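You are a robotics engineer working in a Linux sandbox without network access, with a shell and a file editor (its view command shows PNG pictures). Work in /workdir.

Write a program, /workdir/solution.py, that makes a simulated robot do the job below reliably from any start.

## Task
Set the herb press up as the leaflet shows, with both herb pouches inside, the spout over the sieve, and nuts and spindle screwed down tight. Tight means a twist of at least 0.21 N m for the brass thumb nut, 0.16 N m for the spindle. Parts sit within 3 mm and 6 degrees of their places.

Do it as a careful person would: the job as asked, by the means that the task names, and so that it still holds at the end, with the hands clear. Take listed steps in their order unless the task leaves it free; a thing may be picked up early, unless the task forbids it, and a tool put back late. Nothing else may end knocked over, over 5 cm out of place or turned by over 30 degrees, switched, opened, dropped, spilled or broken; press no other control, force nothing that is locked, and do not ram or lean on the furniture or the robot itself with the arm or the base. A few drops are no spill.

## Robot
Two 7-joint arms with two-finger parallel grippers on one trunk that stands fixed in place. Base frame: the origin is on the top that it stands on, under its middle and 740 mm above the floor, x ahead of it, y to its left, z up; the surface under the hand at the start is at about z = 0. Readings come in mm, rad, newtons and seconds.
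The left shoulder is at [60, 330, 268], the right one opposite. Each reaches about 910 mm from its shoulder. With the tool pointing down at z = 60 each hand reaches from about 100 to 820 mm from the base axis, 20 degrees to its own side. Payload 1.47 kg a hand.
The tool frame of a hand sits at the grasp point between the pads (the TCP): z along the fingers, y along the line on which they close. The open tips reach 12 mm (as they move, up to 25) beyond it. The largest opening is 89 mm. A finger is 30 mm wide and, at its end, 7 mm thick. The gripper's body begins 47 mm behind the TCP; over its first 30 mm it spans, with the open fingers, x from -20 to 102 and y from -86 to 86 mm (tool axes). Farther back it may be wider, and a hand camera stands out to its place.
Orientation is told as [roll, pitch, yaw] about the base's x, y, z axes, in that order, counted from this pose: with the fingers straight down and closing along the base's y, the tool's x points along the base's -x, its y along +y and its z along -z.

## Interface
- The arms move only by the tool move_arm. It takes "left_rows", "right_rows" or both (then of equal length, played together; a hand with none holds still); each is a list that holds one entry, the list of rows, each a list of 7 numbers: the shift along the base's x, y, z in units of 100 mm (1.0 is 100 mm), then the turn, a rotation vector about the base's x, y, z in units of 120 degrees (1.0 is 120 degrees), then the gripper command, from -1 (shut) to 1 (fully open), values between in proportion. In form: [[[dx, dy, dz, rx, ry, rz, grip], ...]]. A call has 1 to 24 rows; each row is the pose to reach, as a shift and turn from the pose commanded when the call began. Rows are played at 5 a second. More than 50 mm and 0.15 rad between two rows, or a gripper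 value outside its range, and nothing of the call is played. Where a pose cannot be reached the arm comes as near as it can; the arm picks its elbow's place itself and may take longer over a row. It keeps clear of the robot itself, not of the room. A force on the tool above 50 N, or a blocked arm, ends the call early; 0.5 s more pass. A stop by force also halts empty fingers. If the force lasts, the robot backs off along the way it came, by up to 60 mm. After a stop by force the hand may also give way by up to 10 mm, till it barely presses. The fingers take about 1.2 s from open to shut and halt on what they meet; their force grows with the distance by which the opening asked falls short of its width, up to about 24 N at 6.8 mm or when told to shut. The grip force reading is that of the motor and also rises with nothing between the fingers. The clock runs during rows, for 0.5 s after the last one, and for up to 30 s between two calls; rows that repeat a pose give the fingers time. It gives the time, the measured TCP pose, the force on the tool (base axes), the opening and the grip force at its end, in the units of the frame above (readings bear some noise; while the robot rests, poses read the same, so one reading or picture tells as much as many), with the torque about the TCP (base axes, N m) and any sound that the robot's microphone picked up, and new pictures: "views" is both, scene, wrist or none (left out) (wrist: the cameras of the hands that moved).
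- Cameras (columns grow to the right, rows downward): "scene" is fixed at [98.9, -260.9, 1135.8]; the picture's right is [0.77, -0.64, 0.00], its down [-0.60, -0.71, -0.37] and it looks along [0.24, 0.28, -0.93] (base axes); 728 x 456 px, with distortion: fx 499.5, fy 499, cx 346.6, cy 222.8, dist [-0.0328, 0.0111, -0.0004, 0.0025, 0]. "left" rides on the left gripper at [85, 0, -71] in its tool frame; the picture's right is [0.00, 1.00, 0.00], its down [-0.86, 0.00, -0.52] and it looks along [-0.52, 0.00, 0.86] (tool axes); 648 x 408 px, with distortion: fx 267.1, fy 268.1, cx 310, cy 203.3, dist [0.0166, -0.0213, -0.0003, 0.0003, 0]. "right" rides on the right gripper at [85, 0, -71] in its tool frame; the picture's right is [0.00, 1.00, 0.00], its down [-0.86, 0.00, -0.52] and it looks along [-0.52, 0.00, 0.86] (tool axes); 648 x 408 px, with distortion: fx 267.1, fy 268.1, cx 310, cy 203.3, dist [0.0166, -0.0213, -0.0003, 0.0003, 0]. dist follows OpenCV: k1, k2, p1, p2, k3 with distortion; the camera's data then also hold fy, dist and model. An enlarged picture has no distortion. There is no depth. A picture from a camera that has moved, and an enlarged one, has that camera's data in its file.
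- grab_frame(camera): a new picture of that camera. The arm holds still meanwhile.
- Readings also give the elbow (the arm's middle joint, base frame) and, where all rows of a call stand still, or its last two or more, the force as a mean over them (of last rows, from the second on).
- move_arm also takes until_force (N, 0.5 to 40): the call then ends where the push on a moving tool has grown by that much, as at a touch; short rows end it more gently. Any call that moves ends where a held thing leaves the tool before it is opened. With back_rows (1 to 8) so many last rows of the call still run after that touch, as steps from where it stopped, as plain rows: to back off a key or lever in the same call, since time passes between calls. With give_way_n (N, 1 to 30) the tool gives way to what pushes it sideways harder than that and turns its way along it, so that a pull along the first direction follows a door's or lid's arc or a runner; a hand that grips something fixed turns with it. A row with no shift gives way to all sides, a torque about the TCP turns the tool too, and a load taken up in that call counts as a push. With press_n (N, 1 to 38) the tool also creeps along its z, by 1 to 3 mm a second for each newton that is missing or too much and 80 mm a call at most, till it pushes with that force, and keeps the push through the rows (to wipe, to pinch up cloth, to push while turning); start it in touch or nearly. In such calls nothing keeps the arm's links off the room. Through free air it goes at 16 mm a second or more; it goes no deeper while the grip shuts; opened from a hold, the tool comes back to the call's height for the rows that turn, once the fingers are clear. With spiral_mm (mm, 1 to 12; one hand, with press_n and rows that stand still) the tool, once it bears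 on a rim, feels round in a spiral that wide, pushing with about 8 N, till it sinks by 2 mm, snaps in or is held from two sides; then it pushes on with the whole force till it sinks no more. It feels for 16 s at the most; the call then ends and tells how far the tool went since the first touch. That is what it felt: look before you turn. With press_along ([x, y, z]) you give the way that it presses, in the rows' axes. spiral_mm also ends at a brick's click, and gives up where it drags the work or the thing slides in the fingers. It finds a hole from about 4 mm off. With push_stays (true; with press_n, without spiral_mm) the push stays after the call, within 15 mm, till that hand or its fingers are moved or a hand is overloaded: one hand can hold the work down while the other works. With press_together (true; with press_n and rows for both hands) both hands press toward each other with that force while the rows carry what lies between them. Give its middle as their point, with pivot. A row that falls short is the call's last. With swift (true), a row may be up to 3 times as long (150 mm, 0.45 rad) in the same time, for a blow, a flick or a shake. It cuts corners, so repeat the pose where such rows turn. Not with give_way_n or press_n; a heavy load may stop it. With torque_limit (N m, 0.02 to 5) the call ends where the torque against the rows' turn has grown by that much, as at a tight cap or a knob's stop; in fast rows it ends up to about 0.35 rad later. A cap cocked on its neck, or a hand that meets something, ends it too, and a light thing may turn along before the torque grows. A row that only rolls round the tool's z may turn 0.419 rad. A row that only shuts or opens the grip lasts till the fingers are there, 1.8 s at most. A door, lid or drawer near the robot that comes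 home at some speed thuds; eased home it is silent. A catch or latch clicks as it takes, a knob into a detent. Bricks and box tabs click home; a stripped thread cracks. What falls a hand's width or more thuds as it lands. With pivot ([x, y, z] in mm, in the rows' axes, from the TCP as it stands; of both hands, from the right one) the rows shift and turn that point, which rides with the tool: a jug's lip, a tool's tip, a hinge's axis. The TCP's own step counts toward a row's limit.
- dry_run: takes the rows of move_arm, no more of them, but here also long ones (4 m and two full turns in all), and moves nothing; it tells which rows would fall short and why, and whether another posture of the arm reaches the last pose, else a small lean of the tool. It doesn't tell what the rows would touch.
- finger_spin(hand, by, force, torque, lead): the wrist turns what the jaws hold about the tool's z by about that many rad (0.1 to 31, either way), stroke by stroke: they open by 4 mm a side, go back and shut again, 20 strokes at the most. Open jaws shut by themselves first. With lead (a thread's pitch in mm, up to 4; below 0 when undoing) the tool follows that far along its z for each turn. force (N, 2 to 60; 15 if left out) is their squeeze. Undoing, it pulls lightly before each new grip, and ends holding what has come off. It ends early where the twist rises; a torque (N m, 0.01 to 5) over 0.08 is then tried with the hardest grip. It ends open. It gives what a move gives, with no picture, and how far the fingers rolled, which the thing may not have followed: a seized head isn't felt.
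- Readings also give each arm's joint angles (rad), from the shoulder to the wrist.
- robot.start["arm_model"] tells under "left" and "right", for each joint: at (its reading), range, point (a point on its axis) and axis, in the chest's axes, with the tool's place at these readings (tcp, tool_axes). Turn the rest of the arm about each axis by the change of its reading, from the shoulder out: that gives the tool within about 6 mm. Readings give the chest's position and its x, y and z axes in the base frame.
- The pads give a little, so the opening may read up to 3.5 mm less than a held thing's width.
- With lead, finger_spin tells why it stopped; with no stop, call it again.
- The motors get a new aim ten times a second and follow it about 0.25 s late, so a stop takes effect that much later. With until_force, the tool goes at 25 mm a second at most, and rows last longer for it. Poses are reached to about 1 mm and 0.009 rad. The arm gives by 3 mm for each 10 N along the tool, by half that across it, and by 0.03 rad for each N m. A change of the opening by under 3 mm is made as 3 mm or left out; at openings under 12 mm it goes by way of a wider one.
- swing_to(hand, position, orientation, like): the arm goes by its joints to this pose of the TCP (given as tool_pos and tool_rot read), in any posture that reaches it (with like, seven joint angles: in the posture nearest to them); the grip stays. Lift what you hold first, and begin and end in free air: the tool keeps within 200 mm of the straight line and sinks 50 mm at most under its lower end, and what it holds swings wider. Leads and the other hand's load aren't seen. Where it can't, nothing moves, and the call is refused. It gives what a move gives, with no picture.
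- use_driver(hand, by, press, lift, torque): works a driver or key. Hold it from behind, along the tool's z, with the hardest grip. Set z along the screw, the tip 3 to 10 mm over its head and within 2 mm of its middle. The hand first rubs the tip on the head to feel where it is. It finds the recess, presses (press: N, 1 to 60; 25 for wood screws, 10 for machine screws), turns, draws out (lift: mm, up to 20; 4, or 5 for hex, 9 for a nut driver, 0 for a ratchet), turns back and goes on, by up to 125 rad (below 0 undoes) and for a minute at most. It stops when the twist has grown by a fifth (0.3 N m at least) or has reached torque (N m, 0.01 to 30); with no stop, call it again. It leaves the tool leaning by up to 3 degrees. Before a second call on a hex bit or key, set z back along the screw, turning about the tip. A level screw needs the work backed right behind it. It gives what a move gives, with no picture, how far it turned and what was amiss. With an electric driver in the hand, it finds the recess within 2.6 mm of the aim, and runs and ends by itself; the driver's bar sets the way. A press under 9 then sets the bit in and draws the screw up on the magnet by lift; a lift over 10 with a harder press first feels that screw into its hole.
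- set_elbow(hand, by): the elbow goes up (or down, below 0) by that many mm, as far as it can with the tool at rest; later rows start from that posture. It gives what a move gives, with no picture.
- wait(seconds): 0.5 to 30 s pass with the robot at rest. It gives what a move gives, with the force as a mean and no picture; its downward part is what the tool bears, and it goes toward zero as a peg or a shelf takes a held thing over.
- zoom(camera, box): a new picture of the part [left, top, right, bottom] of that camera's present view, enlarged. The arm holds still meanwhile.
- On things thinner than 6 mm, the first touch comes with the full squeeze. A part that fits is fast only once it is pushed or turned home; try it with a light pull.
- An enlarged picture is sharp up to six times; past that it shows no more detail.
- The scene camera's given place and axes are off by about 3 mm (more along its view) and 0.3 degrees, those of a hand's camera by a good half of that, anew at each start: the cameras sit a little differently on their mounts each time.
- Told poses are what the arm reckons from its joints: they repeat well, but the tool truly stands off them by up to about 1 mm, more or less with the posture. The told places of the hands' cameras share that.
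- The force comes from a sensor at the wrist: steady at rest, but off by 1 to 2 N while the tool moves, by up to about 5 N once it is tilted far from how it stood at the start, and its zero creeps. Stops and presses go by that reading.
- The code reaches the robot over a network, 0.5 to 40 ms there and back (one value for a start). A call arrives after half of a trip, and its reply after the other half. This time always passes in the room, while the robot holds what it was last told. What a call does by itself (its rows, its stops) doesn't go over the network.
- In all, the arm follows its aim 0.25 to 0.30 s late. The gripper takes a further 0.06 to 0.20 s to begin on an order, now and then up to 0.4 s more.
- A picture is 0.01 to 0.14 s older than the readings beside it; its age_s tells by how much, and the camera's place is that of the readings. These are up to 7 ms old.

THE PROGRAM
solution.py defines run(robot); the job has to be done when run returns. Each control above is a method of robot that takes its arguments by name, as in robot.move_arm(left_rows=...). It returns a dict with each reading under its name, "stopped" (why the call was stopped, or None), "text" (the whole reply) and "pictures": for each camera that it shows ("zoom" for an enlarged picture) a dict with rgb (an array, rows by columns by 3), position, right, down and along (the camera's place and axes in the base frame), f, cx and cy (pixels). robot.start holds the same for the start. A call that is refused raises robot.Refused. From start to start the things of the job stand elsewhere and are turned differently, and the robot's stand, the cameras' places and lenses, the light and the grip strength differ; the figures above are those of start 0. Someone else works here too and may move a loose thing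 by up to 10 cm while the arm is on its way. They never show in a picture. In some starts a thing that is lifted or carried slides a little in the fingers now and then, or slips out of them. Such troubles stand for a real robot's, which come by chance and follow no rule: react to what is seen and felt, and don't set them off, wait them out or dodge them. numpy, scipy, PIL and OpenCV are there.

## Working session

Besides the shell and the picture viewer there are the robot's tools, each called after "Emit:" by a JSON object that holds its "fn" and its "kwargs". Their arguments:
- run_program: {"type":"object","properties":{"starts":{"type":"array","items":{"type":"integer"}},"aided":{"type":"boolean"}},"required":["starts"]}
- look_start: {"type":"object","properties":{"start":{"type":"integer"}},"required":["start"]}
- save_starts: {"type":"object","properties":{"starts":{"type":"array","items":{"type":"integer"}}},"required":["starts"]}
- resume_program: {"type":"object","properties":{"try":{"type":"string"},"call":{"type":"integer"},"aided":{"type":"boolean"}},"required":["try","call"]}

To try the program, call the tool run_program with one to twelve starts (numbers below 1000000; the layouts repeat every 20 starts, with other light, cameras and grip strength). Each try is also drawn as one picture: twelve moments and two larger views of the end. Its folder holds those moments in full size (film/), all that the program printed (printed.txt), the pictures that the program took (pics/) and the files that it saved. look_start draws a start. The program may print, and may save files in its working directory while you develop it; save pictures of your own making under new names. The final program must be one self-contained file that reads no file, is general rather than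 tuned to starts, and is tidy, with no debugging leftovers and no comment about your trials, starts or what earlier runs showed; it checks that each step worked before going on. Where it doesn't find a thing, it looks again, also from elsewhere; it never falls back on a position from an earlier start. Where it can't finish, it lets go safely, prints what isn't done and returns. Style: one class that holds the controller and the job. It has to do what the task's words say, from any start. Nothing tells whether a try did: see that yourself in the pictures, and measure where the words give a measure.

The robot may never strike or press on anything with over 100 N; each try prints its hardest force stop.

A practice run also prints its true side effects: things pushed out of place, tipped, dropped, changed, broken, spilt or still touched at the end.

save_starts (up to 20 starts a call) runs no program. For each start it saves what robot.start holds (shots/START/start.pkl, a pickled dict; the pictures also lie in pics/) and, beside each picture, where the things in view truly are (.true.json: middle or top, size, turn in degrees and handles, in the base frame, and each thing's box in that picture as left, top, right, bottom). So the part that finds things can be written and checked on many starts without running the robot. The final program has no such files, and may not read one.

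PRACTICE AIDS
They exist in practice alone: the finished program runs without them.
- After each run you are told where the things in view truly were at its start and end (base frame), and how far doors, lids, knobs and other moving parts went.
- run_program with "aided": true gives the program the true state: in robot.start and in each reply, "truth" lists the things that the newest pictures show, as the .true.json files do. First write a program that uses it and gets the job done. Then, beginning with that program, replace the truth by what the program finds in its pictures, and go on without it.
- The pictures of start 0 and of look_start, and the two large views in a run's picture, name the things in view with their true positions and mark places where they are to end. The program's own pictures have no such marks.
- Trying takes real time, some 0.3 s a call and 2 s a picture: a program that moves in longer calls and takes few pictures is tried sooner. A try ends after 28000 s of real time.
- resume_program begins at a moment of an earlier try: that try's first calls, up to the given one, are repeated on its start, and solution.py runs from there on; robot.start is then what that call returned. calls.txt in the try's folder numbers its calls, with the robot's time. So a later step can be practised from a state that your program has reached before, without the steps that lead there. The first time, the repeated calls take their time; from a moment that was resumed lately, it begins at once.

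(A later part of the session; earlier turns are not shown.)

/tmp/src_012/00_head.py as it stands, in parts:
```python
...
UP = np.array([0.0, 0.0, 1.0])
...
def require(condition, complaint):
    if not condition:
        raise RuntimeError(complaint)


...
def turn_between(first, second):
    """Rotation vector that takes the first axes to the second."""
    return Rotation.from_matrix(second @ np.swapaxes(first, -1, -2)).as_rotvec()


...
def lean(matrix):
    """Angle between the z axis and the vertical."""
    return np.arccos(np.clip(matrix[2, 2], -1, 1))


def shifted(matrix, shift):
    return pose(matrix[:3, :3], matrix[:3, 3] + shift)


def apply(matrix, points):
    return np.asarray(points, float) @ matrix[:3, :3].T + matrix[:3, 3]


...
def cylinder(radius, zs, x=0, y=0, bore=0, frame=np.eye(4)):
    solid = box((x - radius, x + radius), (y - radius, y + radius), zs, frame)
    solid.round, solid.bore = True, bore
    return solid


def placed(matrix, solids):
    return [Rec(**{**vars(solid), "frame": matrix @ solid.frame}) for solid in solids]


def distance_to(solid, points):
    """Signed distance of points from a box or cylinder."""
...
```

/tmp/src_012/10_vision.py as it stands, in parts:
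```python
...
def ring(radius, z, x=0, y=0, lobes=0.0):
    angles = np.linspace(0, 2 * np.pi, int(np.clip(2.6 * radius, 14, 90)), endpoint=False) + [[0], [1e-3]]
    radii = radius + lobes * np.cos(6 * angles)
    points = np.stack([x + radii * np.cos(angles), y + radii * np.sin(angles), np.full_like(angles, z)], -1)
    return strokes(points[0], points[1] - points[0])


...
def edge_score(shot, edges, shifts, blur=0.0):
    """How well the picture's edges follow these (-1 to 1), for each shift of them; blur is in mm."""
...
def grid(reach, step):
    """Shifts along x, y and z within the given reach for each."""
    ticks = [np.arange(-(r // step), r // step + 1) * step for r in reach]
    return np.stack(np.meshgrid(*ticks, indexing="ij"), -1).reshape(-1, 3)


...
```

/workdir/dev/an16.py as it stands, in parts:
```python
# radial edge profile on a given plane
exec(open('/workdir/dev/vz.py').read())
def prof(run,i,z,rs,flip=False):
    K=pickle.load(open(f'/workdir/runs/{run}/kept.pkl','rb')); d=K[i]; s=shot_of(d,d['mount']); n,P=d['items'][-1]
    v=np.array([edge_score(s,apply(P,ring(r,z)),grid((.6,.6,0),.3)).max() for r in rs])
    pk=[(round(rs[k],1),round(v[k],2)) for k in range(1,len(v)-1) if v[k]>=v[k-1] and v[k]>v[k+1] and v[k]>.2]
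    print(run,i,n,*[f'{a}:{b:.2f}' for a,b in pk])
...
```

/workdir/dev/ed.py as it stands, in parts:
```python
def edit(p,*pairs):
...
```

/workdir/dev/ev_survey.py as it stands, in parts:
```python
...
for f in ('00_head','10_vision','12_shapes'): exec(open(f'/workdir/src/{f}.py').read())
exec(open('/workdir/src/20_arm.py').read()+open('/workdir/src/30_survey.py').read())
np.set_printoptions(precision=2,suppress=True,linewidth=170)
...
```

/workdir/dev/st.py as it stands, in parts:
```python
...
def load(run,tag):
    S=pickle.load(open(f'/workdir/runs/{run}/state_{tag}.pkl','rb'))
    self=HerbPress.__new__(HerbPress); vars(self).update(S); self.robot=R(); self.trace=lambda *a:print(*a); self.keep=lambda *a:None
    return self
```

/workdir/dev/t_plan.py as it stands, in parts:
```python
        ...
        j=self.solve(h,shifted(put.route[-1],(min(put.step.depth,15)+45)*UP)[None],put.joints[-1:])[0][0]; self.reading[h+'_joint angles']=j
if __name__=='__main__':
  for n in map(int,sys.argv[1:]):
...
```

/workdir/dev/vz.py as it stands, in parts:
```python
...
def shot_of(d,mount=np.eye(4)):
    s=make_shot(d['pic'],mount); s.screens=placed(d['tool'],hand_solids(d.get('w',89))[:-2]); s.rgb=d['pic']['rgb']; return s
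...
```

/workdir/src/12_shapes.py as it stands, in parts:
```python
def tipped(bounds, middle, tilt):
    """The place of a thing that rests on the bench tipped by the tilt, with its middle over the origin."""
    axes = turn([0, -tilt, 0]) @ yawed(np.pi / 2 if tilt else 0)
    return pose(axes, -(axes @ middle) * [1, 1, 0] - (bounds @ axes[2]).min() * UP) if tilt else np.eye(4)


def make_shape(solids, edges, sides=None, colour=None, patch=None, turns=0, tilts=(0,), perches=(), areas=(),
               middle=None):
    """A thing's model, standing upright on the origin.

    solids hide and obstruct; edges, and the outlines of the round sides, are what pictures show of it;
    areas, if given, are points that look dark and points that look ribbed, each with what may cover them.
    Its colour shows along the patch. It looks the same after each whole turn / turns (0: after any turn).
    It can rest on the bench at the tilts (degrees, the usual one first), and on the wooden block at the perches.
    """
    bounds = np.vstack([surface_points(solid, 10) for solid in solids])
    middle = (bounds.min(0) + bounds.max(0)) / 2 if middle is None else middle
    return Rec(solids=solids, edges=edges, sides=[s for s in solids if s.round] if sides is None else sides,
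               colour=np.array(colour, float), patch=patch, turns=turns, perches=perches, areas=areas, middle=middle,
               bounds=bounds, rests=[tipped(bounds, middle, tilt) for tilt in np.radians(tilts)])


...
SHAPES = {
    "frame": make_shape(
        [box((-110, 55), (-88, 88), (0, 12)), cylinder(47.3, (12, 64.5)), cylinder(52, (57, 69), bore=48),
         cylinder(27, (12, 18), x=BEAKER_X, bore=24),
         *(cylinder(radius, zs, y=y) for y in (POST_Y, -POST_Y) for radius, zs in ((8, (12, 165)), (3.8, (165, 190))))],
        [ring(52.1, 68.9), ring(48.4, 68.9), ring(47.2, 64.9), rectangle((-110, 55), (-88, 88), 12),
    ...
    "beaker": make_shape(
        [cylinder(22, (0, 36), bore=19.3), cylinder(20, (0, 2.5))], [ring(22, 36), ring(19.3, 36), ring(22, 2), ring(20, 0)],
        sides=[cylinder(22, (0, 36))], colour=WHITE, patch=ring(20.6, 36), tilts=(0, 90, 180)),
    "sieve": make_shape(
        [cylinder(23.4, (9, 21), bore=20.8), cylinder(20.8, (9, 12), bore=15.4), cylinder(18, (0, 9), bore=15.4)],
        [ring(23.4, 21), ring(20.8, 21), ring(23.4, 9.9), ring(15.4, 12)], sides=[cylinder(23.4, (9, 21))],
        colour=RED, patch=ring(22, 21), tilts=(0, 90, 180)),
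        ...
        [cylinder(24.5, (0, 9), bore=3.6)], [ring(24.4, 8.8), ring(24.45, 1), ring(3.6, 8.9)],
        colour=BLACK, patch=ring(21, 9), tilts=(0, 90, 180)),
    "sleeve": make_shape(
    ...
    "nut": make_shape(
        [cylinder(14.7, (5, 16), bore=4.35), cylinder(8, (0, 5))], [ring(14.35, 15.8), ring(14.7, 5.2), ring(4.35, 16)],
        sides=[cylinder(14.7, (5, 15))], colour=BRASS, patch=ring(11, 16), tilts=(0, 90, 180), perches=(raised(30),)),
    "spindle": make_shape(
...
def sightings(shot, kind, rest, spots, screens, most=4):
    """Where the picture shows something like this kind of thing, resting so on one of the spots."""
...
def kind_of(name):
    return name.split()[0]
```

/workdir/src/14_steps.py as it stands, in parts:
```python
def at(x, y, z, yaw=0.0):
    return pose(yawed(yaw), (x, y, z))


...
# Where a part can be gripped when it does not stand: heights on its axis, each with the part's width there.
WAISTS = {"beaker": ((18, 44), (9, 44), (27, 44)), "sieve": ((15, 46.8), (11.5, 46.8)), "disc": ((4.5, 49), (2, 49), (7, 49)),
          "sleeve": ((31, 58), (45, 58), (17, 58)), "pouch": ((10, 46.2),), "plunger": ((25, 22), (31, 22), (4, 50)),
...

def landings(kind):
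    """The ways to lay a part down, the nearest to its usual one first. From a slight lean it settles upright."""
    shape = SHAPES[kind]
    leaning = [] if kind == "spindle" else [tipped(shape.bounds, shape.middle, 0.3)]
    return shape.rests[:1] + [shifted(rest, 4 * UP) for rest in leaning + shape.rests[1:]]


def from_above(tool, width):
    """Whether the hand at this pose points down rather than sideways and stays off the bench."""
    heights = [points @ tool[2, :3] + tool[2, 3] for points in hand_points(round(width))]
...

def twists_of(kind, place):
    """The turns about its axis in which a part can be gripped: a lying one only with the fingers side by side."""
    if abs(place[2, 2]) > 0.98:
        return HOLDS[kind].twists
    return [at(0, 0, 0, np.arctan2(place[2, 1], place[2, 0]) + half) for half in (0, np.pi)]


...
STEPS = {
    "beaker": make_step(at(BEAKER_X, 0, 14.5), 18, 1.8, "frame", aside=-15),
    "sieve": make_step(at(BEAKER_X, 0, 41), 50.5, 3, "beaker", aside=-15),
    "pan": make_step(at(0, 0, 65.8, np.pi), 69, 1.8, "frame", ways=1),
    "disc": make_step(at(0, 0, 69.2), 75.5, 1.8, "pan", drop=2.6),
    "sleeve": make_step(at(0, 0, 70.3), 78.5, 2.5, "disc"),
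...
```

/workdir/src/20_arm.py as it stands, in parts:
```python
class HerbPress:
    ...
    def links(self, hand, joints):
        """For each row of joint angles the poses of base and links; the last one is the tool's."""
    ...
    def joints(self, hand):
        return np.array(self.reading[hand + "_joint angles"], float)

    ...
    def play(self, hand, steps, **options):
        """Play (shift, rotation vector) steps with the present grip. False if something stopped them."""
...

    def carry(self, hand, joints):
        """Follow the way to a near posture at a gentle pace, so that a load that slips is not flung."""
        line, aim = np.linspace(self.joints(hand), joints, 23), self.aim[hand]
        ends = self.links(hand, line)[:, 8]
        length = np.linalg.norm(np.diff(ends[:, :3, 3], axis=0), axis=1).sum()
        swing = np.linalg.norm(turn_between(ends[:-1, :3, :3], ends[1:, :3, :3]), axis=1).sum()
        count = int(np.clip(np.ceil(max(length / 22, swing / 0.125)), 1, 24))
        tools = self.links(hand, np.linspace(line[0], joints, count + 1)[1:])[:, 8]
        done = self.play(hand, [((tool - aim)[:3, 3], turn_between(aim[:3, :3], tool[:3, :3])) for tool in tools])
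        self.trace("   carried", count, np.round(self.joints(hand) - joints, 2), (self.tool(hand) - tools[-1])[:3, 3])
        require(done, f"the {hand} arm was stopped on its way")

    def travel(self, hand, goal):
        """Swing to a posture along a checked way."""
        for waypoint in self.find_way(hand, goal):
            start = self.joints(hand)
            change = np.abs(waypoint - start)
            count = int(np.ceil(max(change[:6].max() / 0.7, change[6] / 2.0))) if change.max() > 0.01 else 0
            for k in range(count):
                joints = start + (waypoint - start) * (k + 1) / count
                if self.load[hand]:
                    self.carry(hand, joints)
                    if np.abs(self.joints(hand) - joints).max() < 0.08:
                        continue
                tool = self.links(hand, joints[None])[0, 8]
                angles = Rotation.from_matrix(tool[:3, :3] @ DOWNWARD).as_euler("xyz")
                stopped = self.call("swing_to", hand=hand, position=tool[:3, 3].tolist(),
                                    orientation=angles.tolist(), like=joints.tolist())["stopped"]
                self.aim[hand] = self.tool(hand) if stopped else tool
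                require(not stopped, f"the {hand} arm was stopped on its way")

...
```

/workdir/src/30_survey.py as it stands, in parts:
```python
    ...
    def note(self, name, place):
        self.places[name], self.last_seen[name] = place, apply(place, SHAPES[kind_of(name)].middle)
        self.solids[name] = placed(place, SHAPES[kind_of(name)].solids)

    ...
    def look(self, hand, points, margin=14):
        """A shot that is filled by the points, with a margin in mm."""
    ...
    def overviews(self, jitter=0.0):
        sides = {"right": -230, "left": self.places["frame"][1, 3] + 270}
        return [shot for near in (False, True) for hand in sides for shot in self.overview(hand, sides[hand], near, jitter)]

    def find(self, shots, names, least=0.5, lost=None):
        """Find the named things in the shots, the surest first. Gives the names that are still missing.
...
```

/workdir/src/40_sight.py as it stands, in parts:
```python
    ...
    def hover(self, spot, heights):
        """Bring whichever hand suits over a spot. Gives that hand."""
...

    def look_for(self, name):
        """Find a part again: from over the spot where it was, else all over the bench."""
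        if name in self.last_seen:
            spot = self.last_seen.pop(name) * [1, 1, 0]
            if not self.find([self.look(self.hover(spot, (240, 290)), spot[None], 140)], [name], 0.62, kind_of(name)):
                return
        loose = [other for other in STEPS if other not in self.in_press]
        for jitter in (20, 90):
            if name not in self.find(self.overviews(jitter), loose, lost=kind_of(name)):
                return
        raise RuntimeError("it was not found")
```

```bash
cd /workdir && python - <<'EOF'
exec(open('dev/ed.py').read())
edit('src/12_shapes.py',
("perches=(), areas=(),\n               middle=None):","perches=(), areas=(),\n               middle=None, marks=None):"),
('''and on the wooden block at the perches.
''','''and on the wooden block at the perches.
    marks, if given, are edges that only one of its two faces has.
'''),
("bounds=bounds, rests=","marks=marks, bounds=bounds, rests="),
("ring(22, 2), ring(20, 0)]","ring(22, 2), ring(20.6, 0)]"),
("cylinder(18, (0, 9), bore=15.4)],","cylinder(17.5, (0, 9))],"),
("ring(23.4, 9.9), ring(15.4, 12)], sides","ring(23.4, 9.9), ring(15.4, 12), ring(17.2, 0), ring(15.8, 0)],\n        sides"),
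("patch=ring(21, 9), tilts=(0, 90, 180))","patch=ring(21, 9), tilts=(0, 90, 180), marks=np.hstack([ring(r, 9) for r in (10.8, 15.8, 20.8)]))"),
("cylinder(8, (0, 5))], [ring(14.35, 15.8), ring(14.7, 5.2), ring(4.35, 16)],\n        sides=[cylinder(14.7, (5, 15))],",
 "cylinder(9, (0, 5), bore=4.35)],\n        [ring(14.35, 15.8), ring(14.7, 5.2), ring(4.35, 16), ring(9, 0)], marks=ring(9, 0),\n        sides=[cylinder(14.7, (5, 15))],"),
)
edit('src/14_steps.py',
('"disc": ((4.5, 49), (2, 49), (7, 49))','"disc": ((4.5, 49), (1, 49), (7, 49))'),
(('def landings','def twists_of'),'''def landings(kind):
    """The ways to lay a part down, the nearest to its usual one first. From a lean it settles upright."""
    shape = SHAPES[kind]
    leans = {"spindle": (), "disc": ((0.3, 4), (1.2, 20))}.get(kind, ((0.3, 4),))
    return (shape.rests[:1] + [shifted(tipped(shape.bounds, shape.middle, tilt), gap * UP) for tilt, gap in leans]
            + [shifted(rest, 4 * UP) for rest in shape.rests[1:]])


'''))
edit('src/40_sight.py',
(('    def look_for',None),'''    def find_below(self, name):
        """Look for a part, however it lies, from over the spot where it was last seen. False if it does not show."""
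        kind, spot = kind_of(name), self.last_seen.pop(name) * [1, 1, 0]
        shape, hand = SHAPES[kind], self.hover(spot, (240, 290))
        if self.find([self.look(hand, spot[None], 150)], [name], lost=kind):
            return False
        shot = self.look(hand, self.last_seen[name][None], 65)
        if self.find([shot], [name], lost=kind):
            return False
        place = self.places[name]
        if shape.marks is not None and abs(place[2, 2]) > 0.9 and self.last_seen[name][2] < 20:
            faces = [at(*place[:2, 3], 0) @ shape.rests[i] for i in (0, -1)]
            plain, marked = sorted(faces, key=lambda face: apply(face, shape.marks)[0, 0, 2])
            score = edge_score(shot, apply(marked, shape.marks), grid((2.5, 2.5, 0), 0.5)).max()
            self.trace("   marks", round(score, 2))
            self.note(name, marked if score > 0.4 else plain)
        return True

    def look_for(self, name):
        """Find a part again: from over the spot where it was, else all over the bench."""
        loose = [other for other in STEPS if other not in self.in_press]
        for jitter in (0, 20, 90):
            if jitter:
                self.find(self.overviews(jitter), loose, lost=kind_of(name))
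            if name in self.last_seen and self.find_below(name):
                return
        raise RuntimeError("it was not found")
'''))
edit('src/20_arm.py',
(('    def carry(','    def travel'),'''    def carry(self, hand, joints):
        """Follow the way to a near posture at a gentle pace, so that a load that slips is not flung."""
        def steps(count):
            tools = self.links(hand, np.linspace(self.joints(hand), joints, count + 1))[:, 8]
            return np.stack([(tools - self.aim[hand])[:, :3, 3], turn_between(self.aim[hand][:3, :3], tools[:, :3, :3])], 1)

        count = int(np.ceil((np.linalg.norm(np.diff(steps(20), axis=0), axis=2) * 20 / [24, 0.13]).max()))
        if count > 18:
            self.carry(hand, (self.joints(hand) + joints) / 2)
            return self.carry(hand, joints)
        require(self.play(hand, steps(count)[1:]), f"the {hand} arm was stopped on its way")

'''))
EOF
./build.sh t_job
cat > dev/an17.py <<'EOF'
# best score per rest on the pictures of tumbled parts
exec(open('/workdir/dev/vz.py').read())
def per_rest(s,name,places,spot,reach):
    kind=kind_of(name); scr=[x for n,P in places.items() if n!=name for x in placed(P,SHAPES[kind_of(n)].solids)]
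    bench=grid((reach,reach,0),3)+spot*[1,1,0]
    for x in scr: bench=bench[distance_to(x,bench+5*UP)>10]
    out=[]; t0=time.time(); best=None
    for rest in SHAPES[kind].rests:
        f=sightings(s,kind,rest,bench,scr); b=max(f,key=lambda x:x.score,default=None)
        out.append(f'{np.degrees(lean(rest)):.0f}:'+(f'{b.score:.2f}@{np.linalg.norm((apply(b.place,SHAPES[kind].middle)-spot)[:2]):.0f}' if b else '-'))
        if b and (best is None or b.score>best.score): best=b
    sh=SHAPES[kind]
    if sh.marks is not None and best and abs(best.place[2,2])>.9:
        faces=[at(*best.place[:2,3],0)@sh.rests[i] for i in (0,-1)]; m=max(faces,key=lambda f:apply(f,sh.marks)[0,0,2])
        out.append(f'marks {edge_score(s,apply(m,sh.marks),grid((2.5,2.5,0),0.5)).max():.2f}')
    return ' '.join(out)+f' {time.time()-t0:.0f}s'
if __name__=='__main__':
  for run in sys.argv[1:]:
    K=pickle.load(open(f'/workdir/runs/{run}/kept.pkl','rb'))
    for name,i,T,*_ in pickle.load(open(f'/workdir/runs/{run}/data.pkl','rb')):
        T=[(t['centre'],t['tilt']) if isinstance(t,dict) else (t[1],t[2]) for t in T]
        nxt=K[i+1]['places'].get(name) if i+1<len(K) else None
        spot=apply(nxt,SHAPES[kind_of(name)].middle) if nxt is not None else None
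        if T:
            c,tilt=min(T,key=lambda t:np.linalg.norm(t[0]-(spot if spot is not None else K[i]['tool'][:3,3])))
            if spot is None: spot=np.array(c,float)
            if np.linalg.norm(c-spot)>50: tilt='?'
        else: tilt='?'
        if spot is None: continue
        for j in (i,i+1):
            if j<len(K): print(run,j,name,'true',tilt,'|',per_rest(shot_of(K[j],K[j]['mount']),name,K[i]['places'],spot,150),flush=True)
EOF
python dev/an17.py 015_start4 015_start6 015_start12 015_start14 016_start4 016_start6 016_start12 016_start14
```

```text
015_start4 17 beaker true 90 | 0:0.35@4 90:0.76@0 180:0.39@4 2s
015_start4 18 beaker true 90 | 0:- 90:0.80@0 180:- 1s
015_start4 22 beaker true ? | 0:0.63@0 90:0.33@89 180:0.77@0 1s
015_start4 23 beaker true ? | 0:0.57@0 90:0.30@13 180:0.78@0 2s
015_start6 25 sleeve true 90 | 0:0.37@4 90:0.75@0 1s
015_start6 26 sleeve true 90 | 0:0.26@5 90:0.72@0 2s
015_start6 30 sleeve true 0 | 0:0.84@0 90:0.27@60 1s
015_start6 31 sleeve true 0 | 0:0.84@1 90:0.29@18 2s
015_start12 17 plunger true 117 | 0:0.35@6 116:0.59@2 180:0.53@8 1s
015_start12 18 plunger true 117 | 0:- 116:0.87@1 180:- 1s
015_start12 22 plunger true ? | 0:0.29@5 116:0.36@20 180:0.87@0 1s
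015_start12 23 plunger true ? | 0:- 116:0.28@20 180:0.76@1 0s
015_start12 27 plunger true 117 | 0:- 116:0.79@0 180:- 1s
015_start12 28 plunger true 117 | 0:- 116:0.81@0 180:- 1s
015_start12 32 plunger true 117 | 0:- 116:0.59@0 180:- 1s
015_start12 33 plunger true 117 | 0:- 116:0.61@0 180:- 2s
015_start12 37 plunger true 0 | 0:0.86@0 116:0.54@11 180:0.74@5 1s
015_start12 38 plunger true 0 | 0:0.83@0 116:0.31@11 180:0.47@5 1s
015_start12 43 sieve true 0 | 0:0.84@0 90:0.18@1 180:0.60@0 1s
015_start12 44 sieve true 0 | 0:0.86@1 90:0.11@6 180:0.38@4 1s
015_start12 48 pouch 1 true 90 | 0:- 90:0.58@1 0s
015_start12 49 pouch 1 true 90 | 0:- 90:0.47@1 0s
015_start12 53 pouch 1 true 180 | 0:0.86@0 90:0.36@3 0s
015_start12 54 pouch 1 true 180 | 0:0.79@0 90:0.24@20 0s
015_start14 17 sieve true 0 | 0:0.81@0 90:0.18@4 180:0.48@0 1s
015_start14 18 sieve true 0 | 0:0.87@0 90:0.13@3 180:0.39@2 1s
015_start14 22 plunger true 117 | 0:0.37@7 116:0.88@0 180:0.51@7 1s
015_start14 23 plunger true 117 | 0:0.20@4 116:0.87@0 180:0.29@8 1s
015_start14 27 plunger true 0 | 0:0.89@0 116:0.49@14 180:0.67@4 1s
015_start14 28 plunger true 0 | 0:0.83@0 116:0.31@14 180:0.42@3 1s
016_start4 17 sieve true 180 | 0:0.46@0 90:0.11@10 180:0.67@0 1s
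016_start4 18 sieve true 180 | 0:0.31@0 90:0.10@11 180:0.73@0 1s
016_start4 24 nut 1 true ? | 0:0.73@2 90:0.31@1 180:0.83@0 marks 0.74 0s
016_start4 25 nut 1 true ? | 0:- 90:0.36@4 180:0.70@0 marks 0.67 0s
016_start4 31 nut 2 true ? | 0:0.63@3 90:0.58@5 180:0.82@1 marks 0.75 0s
016_start4 32 nut 2 true ? | 0:- 90:- 180:- 0s
016_start6 17 disc true 180 | 0:0.82@0 90:0.34@7 180:0.81@0 marks 0.11 1s
016_start6 18 disc true 180 | 0:0.59@2 90:0.17@19 180:0.61@2 marks 0.11 1s
016_start6 22 nut 1 true 127 | 0:- 90:0.30@17 180:- 0s
016_start6 23 nut 1 true 127 | 0:- 90:0.28@17 180:- 0s
016_start12 17 nut 1 true 180 | 0:0.71@1 90:0.35@2 180:0.82@0 marks 0.76 0s
016_start12 18 nut 1 true 180 | 0:- 90:0.21@3 180:0.75@0 marks 0.79 0s
016_start12 22 nut 1 true 90 | 0:0.29@5 90:0.60@0 180:0.25@2 0s
016_start12 23 nut 1 true 90 | 0:- 90:0.37@1 180:- 0s
016_start12 27 nut 1 true 0 | 0:0.82@1 90:0.33@5 180:0.56@0 marks 0.06 0s
016_start12 28 nut 1 true 0 | 0:0.72@2 90:0.26@9 180:0.47@0 marks 0.08 0s
016_start12 32 nut 1 true 90 | 0:0.35@2 90:0.67@0 180:0.33@2 0s
016_start12 33 nut 1 true 90 | 0:- 90:0.65@0 180:0.19@3 0s
016_start12 37 sieve true 176 | 0:0.44@5 90:0.13@2 180:0.67@0 1s
016_start12 38 sieve true 176 | 0:- 90:0.18@17 180:0.56@0 1s
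016_start12 46 spindle true 76 | 90:0.62@2 180:0.39@13 2s
016_start12 47 spindle true 76 | 90:0.54@1 180:0.30@13 2s
016_start14 17 nut 1 true 0 | 0:0.78@2 90:0.36@8 180:0.66@0 marks 0.07 0s
016_start14 18 nut 1 true 0 | 0:0.80@1 90:0.33@8 180:0.57@2 marks 0.06 0s
016_start14 22 nut 1 true 0 | 0:0.78@1 90:0.37@8 180:0.60@0 marks 0.13 0s
016_start14 23 nut 1 true 0 | 0:0.73@1 90:0.31@8 180:0.60@0 marks 0.11 0s
016_start14 27 nut 1 true 0 | 0:0.80@0 90:0.37@6 180:0.52@2 marks 0.03 0s
016_start14 28 nut 1 true 0 | 0:0.75@0 90:0.12@22 180:0.51@2 marks 0.04 0s
016_start14 32 disc true ? | 0:0.44@0 90:0.22@93 180:- marks 0.14 1s
016_start14 33 disc true ? | 0:- 90:0.16@20 180:- 1s
016_start14 42 crossbar true ? | 0:0.58@0 0s
016_start14 43 crossbar true ? | 0:- 0s
```

```bash
cd /workdir && ls && wc -l src/*.py && ls dev runs | head -100
```

```text
build.sh
dev
pics
runs
shots
solution.py
src
start0
  142 src/00_head.py
  220 src/10_vision.py
  175 src/12_shapes.py
  131 src/14_steps.py
  321 src/20_arm.py
  149 src/30_survey.py
  146 src/40_sight.py
  357 src/50_job.py
 1641 total
dev:
a.png
an1.py
an10.py
an11.py
an12.py
an13.py
an14.py
an15.py
an16.py
an17.py
an2.py
an3.py
an4.py
an5.py
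an6.py
an7.py
an8.py
an9.py
b.png
base0.py
c.png
callno.py
d.png
data.py
ed.py
ev_survey.py
fake.py
geo.py
geo1.py
geo2.py
geo3.py
geo4.py
geo5.py
geo6.py
geo7.py
geo8.py
lay.py
lg.sh
ml.pkl
mont.py
mr.pkl
multi.py
ovl.py
refine.py
room.py
sc0.png
sc12.png
sc16.png
sc4.png
sc8.png
show.py
st.py
t_flip.py
t_job.py
t_nudge.py
t_plan.py
t_right.py
t_survey.py
t_tip.py
t_x.py
tail_common.py
tri.py
vz.py

runs:
002_start5
003_start5
004_start19
005_start1
006_start0
006_start11
006_start12
006_start16
006_start3
006_start8
007_start0
007_start1
007_start11
007_start12
007_start16
007_start17
007_start2
007_start3
007_start4
007_start6
007_start8
007_start9
008_start0
009_start0
009_start1
009_start12
009_start6
010_start12
010_start14
010_start4
010_start6
011_start12
011_start14
011_start4
```

```bash
cd /workdir && cat src/00_head.py src/10_vision.py
```

```text
import functools
import itertools
from types import SimpleNamespace as Rec

import cv2
import numpy as np
from scipy import ndimage
from scipy.spatial.transform import Rotation

HANDS = ("left", "right")
OTHER = {"left": "right", "right": "left"}
UP = np.array([0.0, 0.0, 1.0])
DOWNWARD = np.diag([-1.0, 1.0, -1.0])       # tool axes at roll = pitch = yaw = 0
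FULL_OPENING = 89.0

# Balls that cover the right arm with all joints at zero: link, x, y, z from the shoulder, radius.
# The left arm is its mirror image.
ARM_BALLS = np.array([
    (0, 0, 0, -230, 62), (0, 0, 0, -160, 52), (1, 0, 0, -80, 52), (1, 0, 15, 0, 60),
    (2, 0, 85, 0, 60), (2, 0, 85, 60, 54), (2, 0, 55, 125, 58), (2, 0, 0, 150, 54), (2, 0, 0, 195, 50),
    (3, 25, 0, 245, 52), (3, 52, 5, 293, 60), (4, 52, -85, 293, 56), (4, 25, -85, 345, 50),
    (4, -10, -50, 400, 56), (4, -25, 0, 420, 52), (4, -25, 0, 470, 47), (5, -25, -15, 520, 48),
    (5, -25, -55, 575, 44), (5, -25, -60, 635, 46), (6, -25, 0, 635, 50), (6, -101, 0, 625, 50),
    (6, -101, 0, 690, 42)], float)
HAND_BALLS = np.array([(0, 0, -90, 90), (0, 0, -20, 70), (85, 0, -85, 40)], float)
PARKED_BALLS = np.array([(0, 0, -230, 62), (0, 0, -160, 52), (0, 0, -80, 52), (0, 0, 0, 135), (0, 0, 110, 125)], float)
ARM_MARGIN = 14.0
WRIST_ROLL = 2.8
SWIVELS = (0.0, 0.45, -0.45, 0.9, -0.9)
TRAVEL_FLOOR = 50.0                         # swings pass over loose parts, wherever these may have been put


def require(condition, complaint):
    if not condition:
        raise RuntimeError(complaint)


def turn(vector):
    """Rotation matrix of a rotation vector."""
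    return Rotation.from_rotvec(vector).as_matrix()


def yawed(angle):
    return turn(UP * angle)


def turn_between(first, second):
    """Rotation vector that takes the first axes to the second."""
    return Rotation.from_matrix(second @ np.swapaxes(first, -1, -2)).as_rotvec()


def pose(axes, origin):
    matrix = np.eye(4)
    matrix[:3, :3], matrix[:3, 3] = axes, origin
    return matrix


def heading(matrix):
    return np.arctan2(matrix[1, 0], matrix[0, 0])


def lean(matrix):
    """Angle between the z axis and the vertical."""
    return np.arccos(np.clip(matrix[2, 2], -1, 1))


def shifted(matrix, shift):
    return pose(matrix[:3, :3], matrix[:3, 3] + shift)


def apply(matrix, points):
    return np.asarray(points, float) @ matrix[:3, :3].T + matrix[:3, 3]


def box(xs, ys, zs, frame=np.eye(4)):
    spans = np.array([xs, ys, zs], float)
    return Rec(round=False, bore=0, frame=frame @ pose(np.eye(3), spans.mean(1)), half=np.ptp(spans, axis=1) / 2)


def cylinder(radius, zs, x=0, y=0, bore=0, frame=np.eye(4)):
    solid = box((x - radius, x + radius), (y - radius, y + radius), zs, frame)
    solid.round, solid.bore = True, bore
    return solid


def placed(matrix, solids):
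    return [Rec(**{**vars(solid), "frame": matrix @ solid.frame}) for solid in solids]


def distance_to(solid, points):
    """Signed distance of points from a box or cylinder."""
    local = np.abs((points - solid.frame[:3, 3]) @ solid.frame[:3, :3])
    x, y, z = local[..., 0], local[..., 1], local[..., 2] - solid.half[2]
    if solid.round:
        radius = np.hypot(x, y)
        x = np.maximum(radius - solid.half[0], solid.bore - radius if solid.bore else -np.inf)
        return np.hypot(np.maximum(x, 0), np.maximum(z, 0)) + np.minimum(np.maximum(x, z), 0)
    x, y = x - solid.half[0], y - solid.half[1]
    outside = np.sqrt(np.maximum(x, 0) ** 2 + np.maximum(y, 0) ** 2 + np.maximum(z, 0) ** 2)
    return outside + np.minimum(np.maximum(np.maximum(x, y), z), 0)


def ball_gap(first, first_radii, second, second_radii):
    """The least gap between two sets of balls, for each row of such sets."""
    squares = (first ** 2).sum(-1)[..., None] + (second ** 2).sum(-1)[..., None, :] - 2 * first @ np.swapaxes(second, -1, -2)
    return (np.sqrt(np.abs(squares)) - np.reshape(first_radii, (-1, 1)) - second_radii).min((-1, -2))


def surface_points(solid, step):
    """Points on the edges and faces of a solid, about step apart."""
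    ticks = [np.linspace(-h, h, int(np.ceil(2 * h / step)) + 1) for h in solid.half]
    if solid.round:
        angles = np.linspace(0, 2 * np.pi, max(8, 3 * len(ticks[0])), endpoint=False)
        points = np.array([(solid.half[0] * np.cos(a), solid.half[0] * np.sin(a), z)
                           for a in angles for z in ticks[2]])
    else:
        points = np.array(list(itertools.product(*ticks)))
        points = points[np.isclose(np.abs(points), solid.half).any(1)]
    return apply(solid.frame, points)


def tip_reach(opening):
    """How far the finger tips stand beyond the TCP: they swing on 55 mm links."""
    return np.sqrt(55.0 ** 2 - (opening / 2 - 9) ** 2) - 30.0


def hand_solids(opening):
    """The hand in tool axes; the two finger ends come first."""
    inner, tip = opening / 2, tip_reach(opening)
    layers = [(15, inner, inner + 7, tip - 12, tip), (15, inner, inner + 14, tip - 45, tip - 12),
              (19, inner / 2, inner + 26, -60, tip - 45), (10, 40, inner / 2 + 64, -88, -42)]
    fingers = [box((-x, x), (side * y0, side * y1), (z0, z1)) for x, y0, y1, z0, z1 in layers for side in (1, -1)]
    return fingers + [box((-21, 21), (-54, 54), (-78, -47)), box((-32, 32), (-52, 52), (-150, -78)),
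                      cylinder(42, (-180, -120)), box((-62, -30), (-19, 19), (-126, -90)),
                      box((74, 114), (-17, 17), (-104, -62)), box((30, 80), (-8, 8), (-140, -90))]


@functools.cache
def hand_points(opening):
    return [surface_points(solid, 11 if i < 4 else 24) for i, solid in enumerate(hand_solids(opening))]


# ---------------------------------------------------------------------- models and pictures

def strokes(points, directions):
    """Edge points, each with a second point a little farther along the edge."""
    return np.stack([points, points + 0.1 * directions / np.linalg.norm(directions, axis=-1, keepdims=True)])


def ring(radius, z, x=0, y=0, lobes=0.0):
    angles = np.linspace(0, 2 * np.pi, int(np.clip(2.6 * radius, 14, 90)), endpoint=False) + [[0], [1e-3]]
    radii = radius + lobes * np.cos(6 * angles)
    points = np.stack([x + radii * np.cos(angles), y + radii * np.sin(angles), np.full_like(angles, z)], -1)
    return strokes(points[0], points[1] - points[0])


def line(start, end):
    span = np.subtract(end, start)
    count = int(np.clip(np.linalg.norm(span) / 3, 2, 30))
    return strokes(start + span * ((np.arange(count) + 0.5) / count)[:, None], span)


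def rectangle(xs, ys, z):
    corners = [(xs[0], ys[0], z), (xs[1], ys[0], z), (xs[1], ys[1], z), (xs[0], ys[1], z)]
    return np.hstack([line(corners[i - 1], corners[i]) for i in range(4)])


def chord(start, ray, radius):
    """Where rays enter and leave an endless cylinder about the z axis."""
    a, b = (ray[:, :2] ** 2).sum(1) + 1e-12, (start[:, :2] * ray[:, :2]).sum(1)
    square = b * b - a * ((start[:, :2] ** 2).sum(1) - radius ** 2)
    half = np.where(square > 0, np.sqrt(np.abs(square)) / a, -np.inf)
    return -b / a - half, -b / a + half


def hidden(solids, points, eye, grow):
    """Which points the solids, grown by so much, hide from the eye."""
    result = np.zeros(len(points), bool)
    for solid in solids:
        start, ray = (points - solid.frame[:3, 3]) @ solid.frame[:3, :3], (eye - points) @ solid.frame[:3, :3]
        half = solid.half + grow
        cuts = (np.array([-half, half])[:, None] - start) / (ray + 1e-12)
        near, far = np.maximum(cuts.min(0).max(1), 0), np.minimum(cuts.max(0).min(1), 1)
        if solid.round:
            first, last = chord(start, ray, half[0])
            near, far = np.maximum(near, first), np.minimum(far, last)
        if solid.bore:
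            first, last = chord(start, ray, solid.bore - grow)
            far[(first <= near) & (last >= far)] = -1
        result |= near < far
    return result


def camera_pose(picture):
    axes = np.array([picture[key] for key in ("right", "down", "along")]).T
    return pose(Rotation.from_matrix(axes).as_matrix(), picture["position"])


def make_shot(picture, mount):
    """A picture with its camera, its colours (brightness, red, yellow) and the directions of its edges."""
    rgb = picture["rgb"].astype(np.float32)
    image = cv2.GaussianBlur(np.log(rgb + 25), (0, 0), 0.9)
    colour = np.log(cv2.GaussianBlur(rgb, (0, 0), 0.8) + 10) @ np.float32([[1 / 3, 1, 0], [1 / 3, -1, 1], [1 / 3, 0, -1]])
    grey = (np.abs(colour[..., 1]) < 0.17) & (np.abs(colour[..., 2] - 0.05) < 0.22) & (colour[..., 0] > 4.2)
    colour -= np.median(colour[grey][::7], axis=0) if grey.sum() > 1000 else np.float32([5, 0, 0.05])
    gx, gy = (cv2.Sobel(image, cv2.CV_32F, *order, scale=1 / 8) for order in ((1, 0), (0, 1)))
    power = (gx * gx + gy * gy).sum(2)
    field = np.dstack([(gx * gx - gy * gy).sum(2), 2 * (gx * gy).sum(2)])
    soft = sum((cv2.GaussianBlur(slope, (0, 0), 3) ** 2).sum(2) for slope in (gx, gy))
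    sharp = (power - soft).clip(0) / (power + 5 * np.median(power) + 6e-5)
    field *= (sharp / (power + 1e-9))[..., None]
    areas = [(-2 * colour[..., 0] - 0.9).clip(0, 1), cv2.GaussianBlur((np.sqrt(power) / 0.12).clip(0, 1) * sharp, (0, 0), 1.2)]
    told = camera_pose(picture)
    return Rec(told=told, camera=told @ mount, focal=picture["f"], centre=np.array([picture["cx"], picture["cy"]]),
               size=np.array(image.shape[1::-1]), image=image, colour=colour, field=field, areas=areas)


def project(shot, points):
    local = (points - shot.camera[:3, 3]) @ shot.camera[:3, :3]
    return local[..., :2] / np.maximum(local[..., 2:], 1e-3) * shot.focal + shot.centre


def in_view(shot, points, screens=()):
    pixels = project(shot, points)
    seen = ((pixels > 2) & (pixels < shot.size - 3)).all(1)
    seen[seen] = ~hidden([*shot.screens, *screens], points[seen], shot.camera[:3, 3], 0.8)
    return seen


def sample(image, pixels):
    """Values of the image at a table of pixels."""
    return np.concatenate([cv2.remap(image, part, None, cv2.INTER_LINEAR)
                           for part in np.array_split(pixels.astype(np.float32), len(pixels) // 30000 + 1)])


def visible_edges(shot, shape, place, screens=()):
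    """The shape's edges that show in the picture, and what share they are of those that face the camera."""
    eye = apply(np.linalg.inv(place), shot.camera[:3, 3])
    edges = list(shape.edges)
    for solid in shape.sides:
        x, y, _ = apply(np.linalg.inv(solid.frame), eye)
        radius, _, half = solid.half
        for sign in (1, -1) if np.hypot(x, y) > radius else ():
            angle = np.arctan2(y, x) + sign * np.arccos(radius / np.hypot(x, y))
            x0, y0 = radius * np.cos(angle), radius * np.sin(angle)
            edges.append(apply(solid.frame, line((x0, y0, -half), (x0, y0, half))))
    edges = np.hstack(edges)
    edges = edges[:, ~hidden(shape.solids, edges[0], eye, -0.35)]
    seen = in_view(shot, apply(place, edges[0]), screens)
    return edges[:, seen], seen.mean()


def edge_score(shot, edges, shifts, blur=0.0):
    """How well the picture's edges follow these (-1 to 1), for each shift of them; blur is in mm."""
    first, second = project(shot, edges)
    angle = 2 * np.arctan2(*(second - first).T[::-1])
    spread = blur * shot.focal / np.linalg.norm(edges[0].mean(0) - shot.camera[:3, 3])
    field = cv2.GaussianBlur(shot.field, (0, 0), spread) if spread > 1 else shot.field
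    values = sample(field, project(shot, edges[0] + shifts[:, None]))
    return -(values[..., 0] * np.cos(angle) + values[..., 1] * np.sin(angle)).mean(1)


def colour_score(shot, shape, points):
    """How well the picture has the shape's colour (0 to 1) at each row of points."""
    values = sample(shot.colour, project(shot, points))
    outside = np.maximum(shape.colour[0] - values, values - shape.colour[1]).clip(0) / [0.2, 0.05, 0.08]
    return np.exp(-(outside ** 2).sum(2)).mean(1)


def area_score(shot, shape, place, shifts, screens):
    """How dark and how ribbed the picture is where the shape is so (0 to 1), for each shift."""
    total = np.zeros(len(shifts))
    for image, (points, covers) in zip(shot.areas, shape.areas):
        points = apply(place, points)
        seen = in_view(shot, points, [*screens, *placed(place, covers)])
        values = sample(image, project(shot, points + shifts[:, None]))
        total += np.where(seen, values, 0.5).mean(1) / 2
    return total


def grid(reach, step):
    """Shifts along x, y and z within the given reach for each."""
    ticks = [np.arange(-(r // step), r // step + 1) * step for r in reach]
    return np.stack(np.meshgrid(*ticks, indexing="ij"), -1).reshape(-1, 3)


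def search(shot, shape, places, reach, step, screens=()):
    """The best of the places, each tried all over a grid."""
    shifts, best, best_score = grid(reach, step), places[0], -np.inf
    for place in places:
        edges, _ = visible_edges(shot, shape, place, screens)
        if edges.shape[1] > 10:
            scores = edge_score(shot, apply(place, edges), shifts, step / 3)
            scores += area_score(shot, shape, place, shifts, screens)
            if scores.max() > best_score:
                best, best_score = shifted(place, shifts[scores.argmax()]), scores.max()
    return best


def nearest_edges(shot, edges, reach):
    """For each edge point: its normal in the picture, how far off the picture's edge lies and if there is one."""
    first, second = project(shot, edges)
    along = (second - first) / np.linalg.norm(second - first, axis=1, keepdims=True).clip(1e-9)
    normal = along[:, ::-1] * [1, -1]
    ticks = np.arange(-reach - 1, reach + 1.1, 0.5)
    across = first[:, None] + ticks[:, None] * normal[:, None]
    profile = sum(sample(shot.image, across + side * along[:, None]) for side in (-1.5, 0, 1.5)) / 3
    slope = np.linalg.norm(profile[:, 2:] - profile[:, :-2], axis=2)
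    before, middle, after, ticks = slope[:, :-2], slope[:, 1:-1], slope[:, 2:], ticks[2:-2]
    worth = ((middle >= before) & (middle > after)) * np.minimum(middle, 0.08) * np.exp(-1.4 * (ticks / reach) ** 2)
    pick = np.arange(len(first)), worth.argmax(1)
    bend = np.minimum(before[pick] - 2 * middle[pick] + after[pick], -1e-9)
    found = (worth[pick] > 0) & (middle[pick] > 0.016)
    return normal, np.where(found, ticks[pick[1]] + 0.25 * (before[pick] - after[pick]) / bend, 0), found


def fit(shots, shape, place, spread, screens=(), mount_spread=(1e-4,) * 6, pivot=None):
    """Fit the shape's place to the pictures' edges; spread is how far it may be off: x, y, z, turns about the pivot.

    With mount_spread the camera's seat on the hand is fitted as well, and the shots' cameras follow it.
    """
    middle = apply(place, shape.middle) if pivot is None else pivot
    prior = 1 / np.array([*spread, *mount_spread]) ** 2
    start, cameras, change = place, [shot.camera for shot in shots], np.zeros(12)
    for reach in (5, 3.5, 2.5, 2, 1.5):
        rates, misses = [np.zeros((0, 12))], [np.zeros(0)]
        for shot in shots:
            edges = apply(place, visible_edges(shot, shape, place, screens)[0])
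            if edges.shape[1]:
                normal, offset, found = nearest_edges(shot, edges, reach)
                local = apply(np.linalg.inv(shot.camera), edges[0])
                push = np.column_stack([normal, -(normal * local[:, :2]).sum(1) / local[:, 2]])
                push *= shot.focal / local[:, 2:]
                world = push @ shot.camera[:3, :3].T
                rates.append(np.hstack([world, np.cross(edges[0] - middle, world), -push, -np.cross(local, push)])[found])
                misses.append(offset[found])
        rates, misses, step = np.vstack(rates), np.concatenate(misses), np.zeros(12)
        for _ in range(6):
            weights = 0.3 / (1 + ((misses - rates @ step) / (reach / 2.5)) ** 2) ** 2
            step = np.linalg.solve(rates.T @ (rates * weights[:, None]) + np.diag(prior),
                                   rates.T @ (weights * misses) - prior * change)
        change += step
        axes = turn(change[3:6])
        place = pose(axes, middle + change[:3] - axes @ middle) @ start
        for shot, camera in zip(shots, cameras):
            shot.camera = camera @ pose(turn(change[9:]), change[6:9])
    return place


def judge(shot, shape, place, screens=()):
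    """How well the picture bears out the shape at that place (0 to 1), and how much of it is in view."""
    edges, share = visible_edges(shot, shape, place, screens)
    if edges.shape[1] < 12:
        return 0.0, 0.0
    edges = apply(place, edges)
    still = np.zeros((1, 3))
    score = np.sqrt(nearest_edges(shot, edges, 1.5)[2].mean() * edge_score(shot, edges, still)[0].clip(0))
    if shape.areas:
        score = (score + area_score(shot, shape, place, still, screens)[0]) / 1.8
    return float(score), share
```

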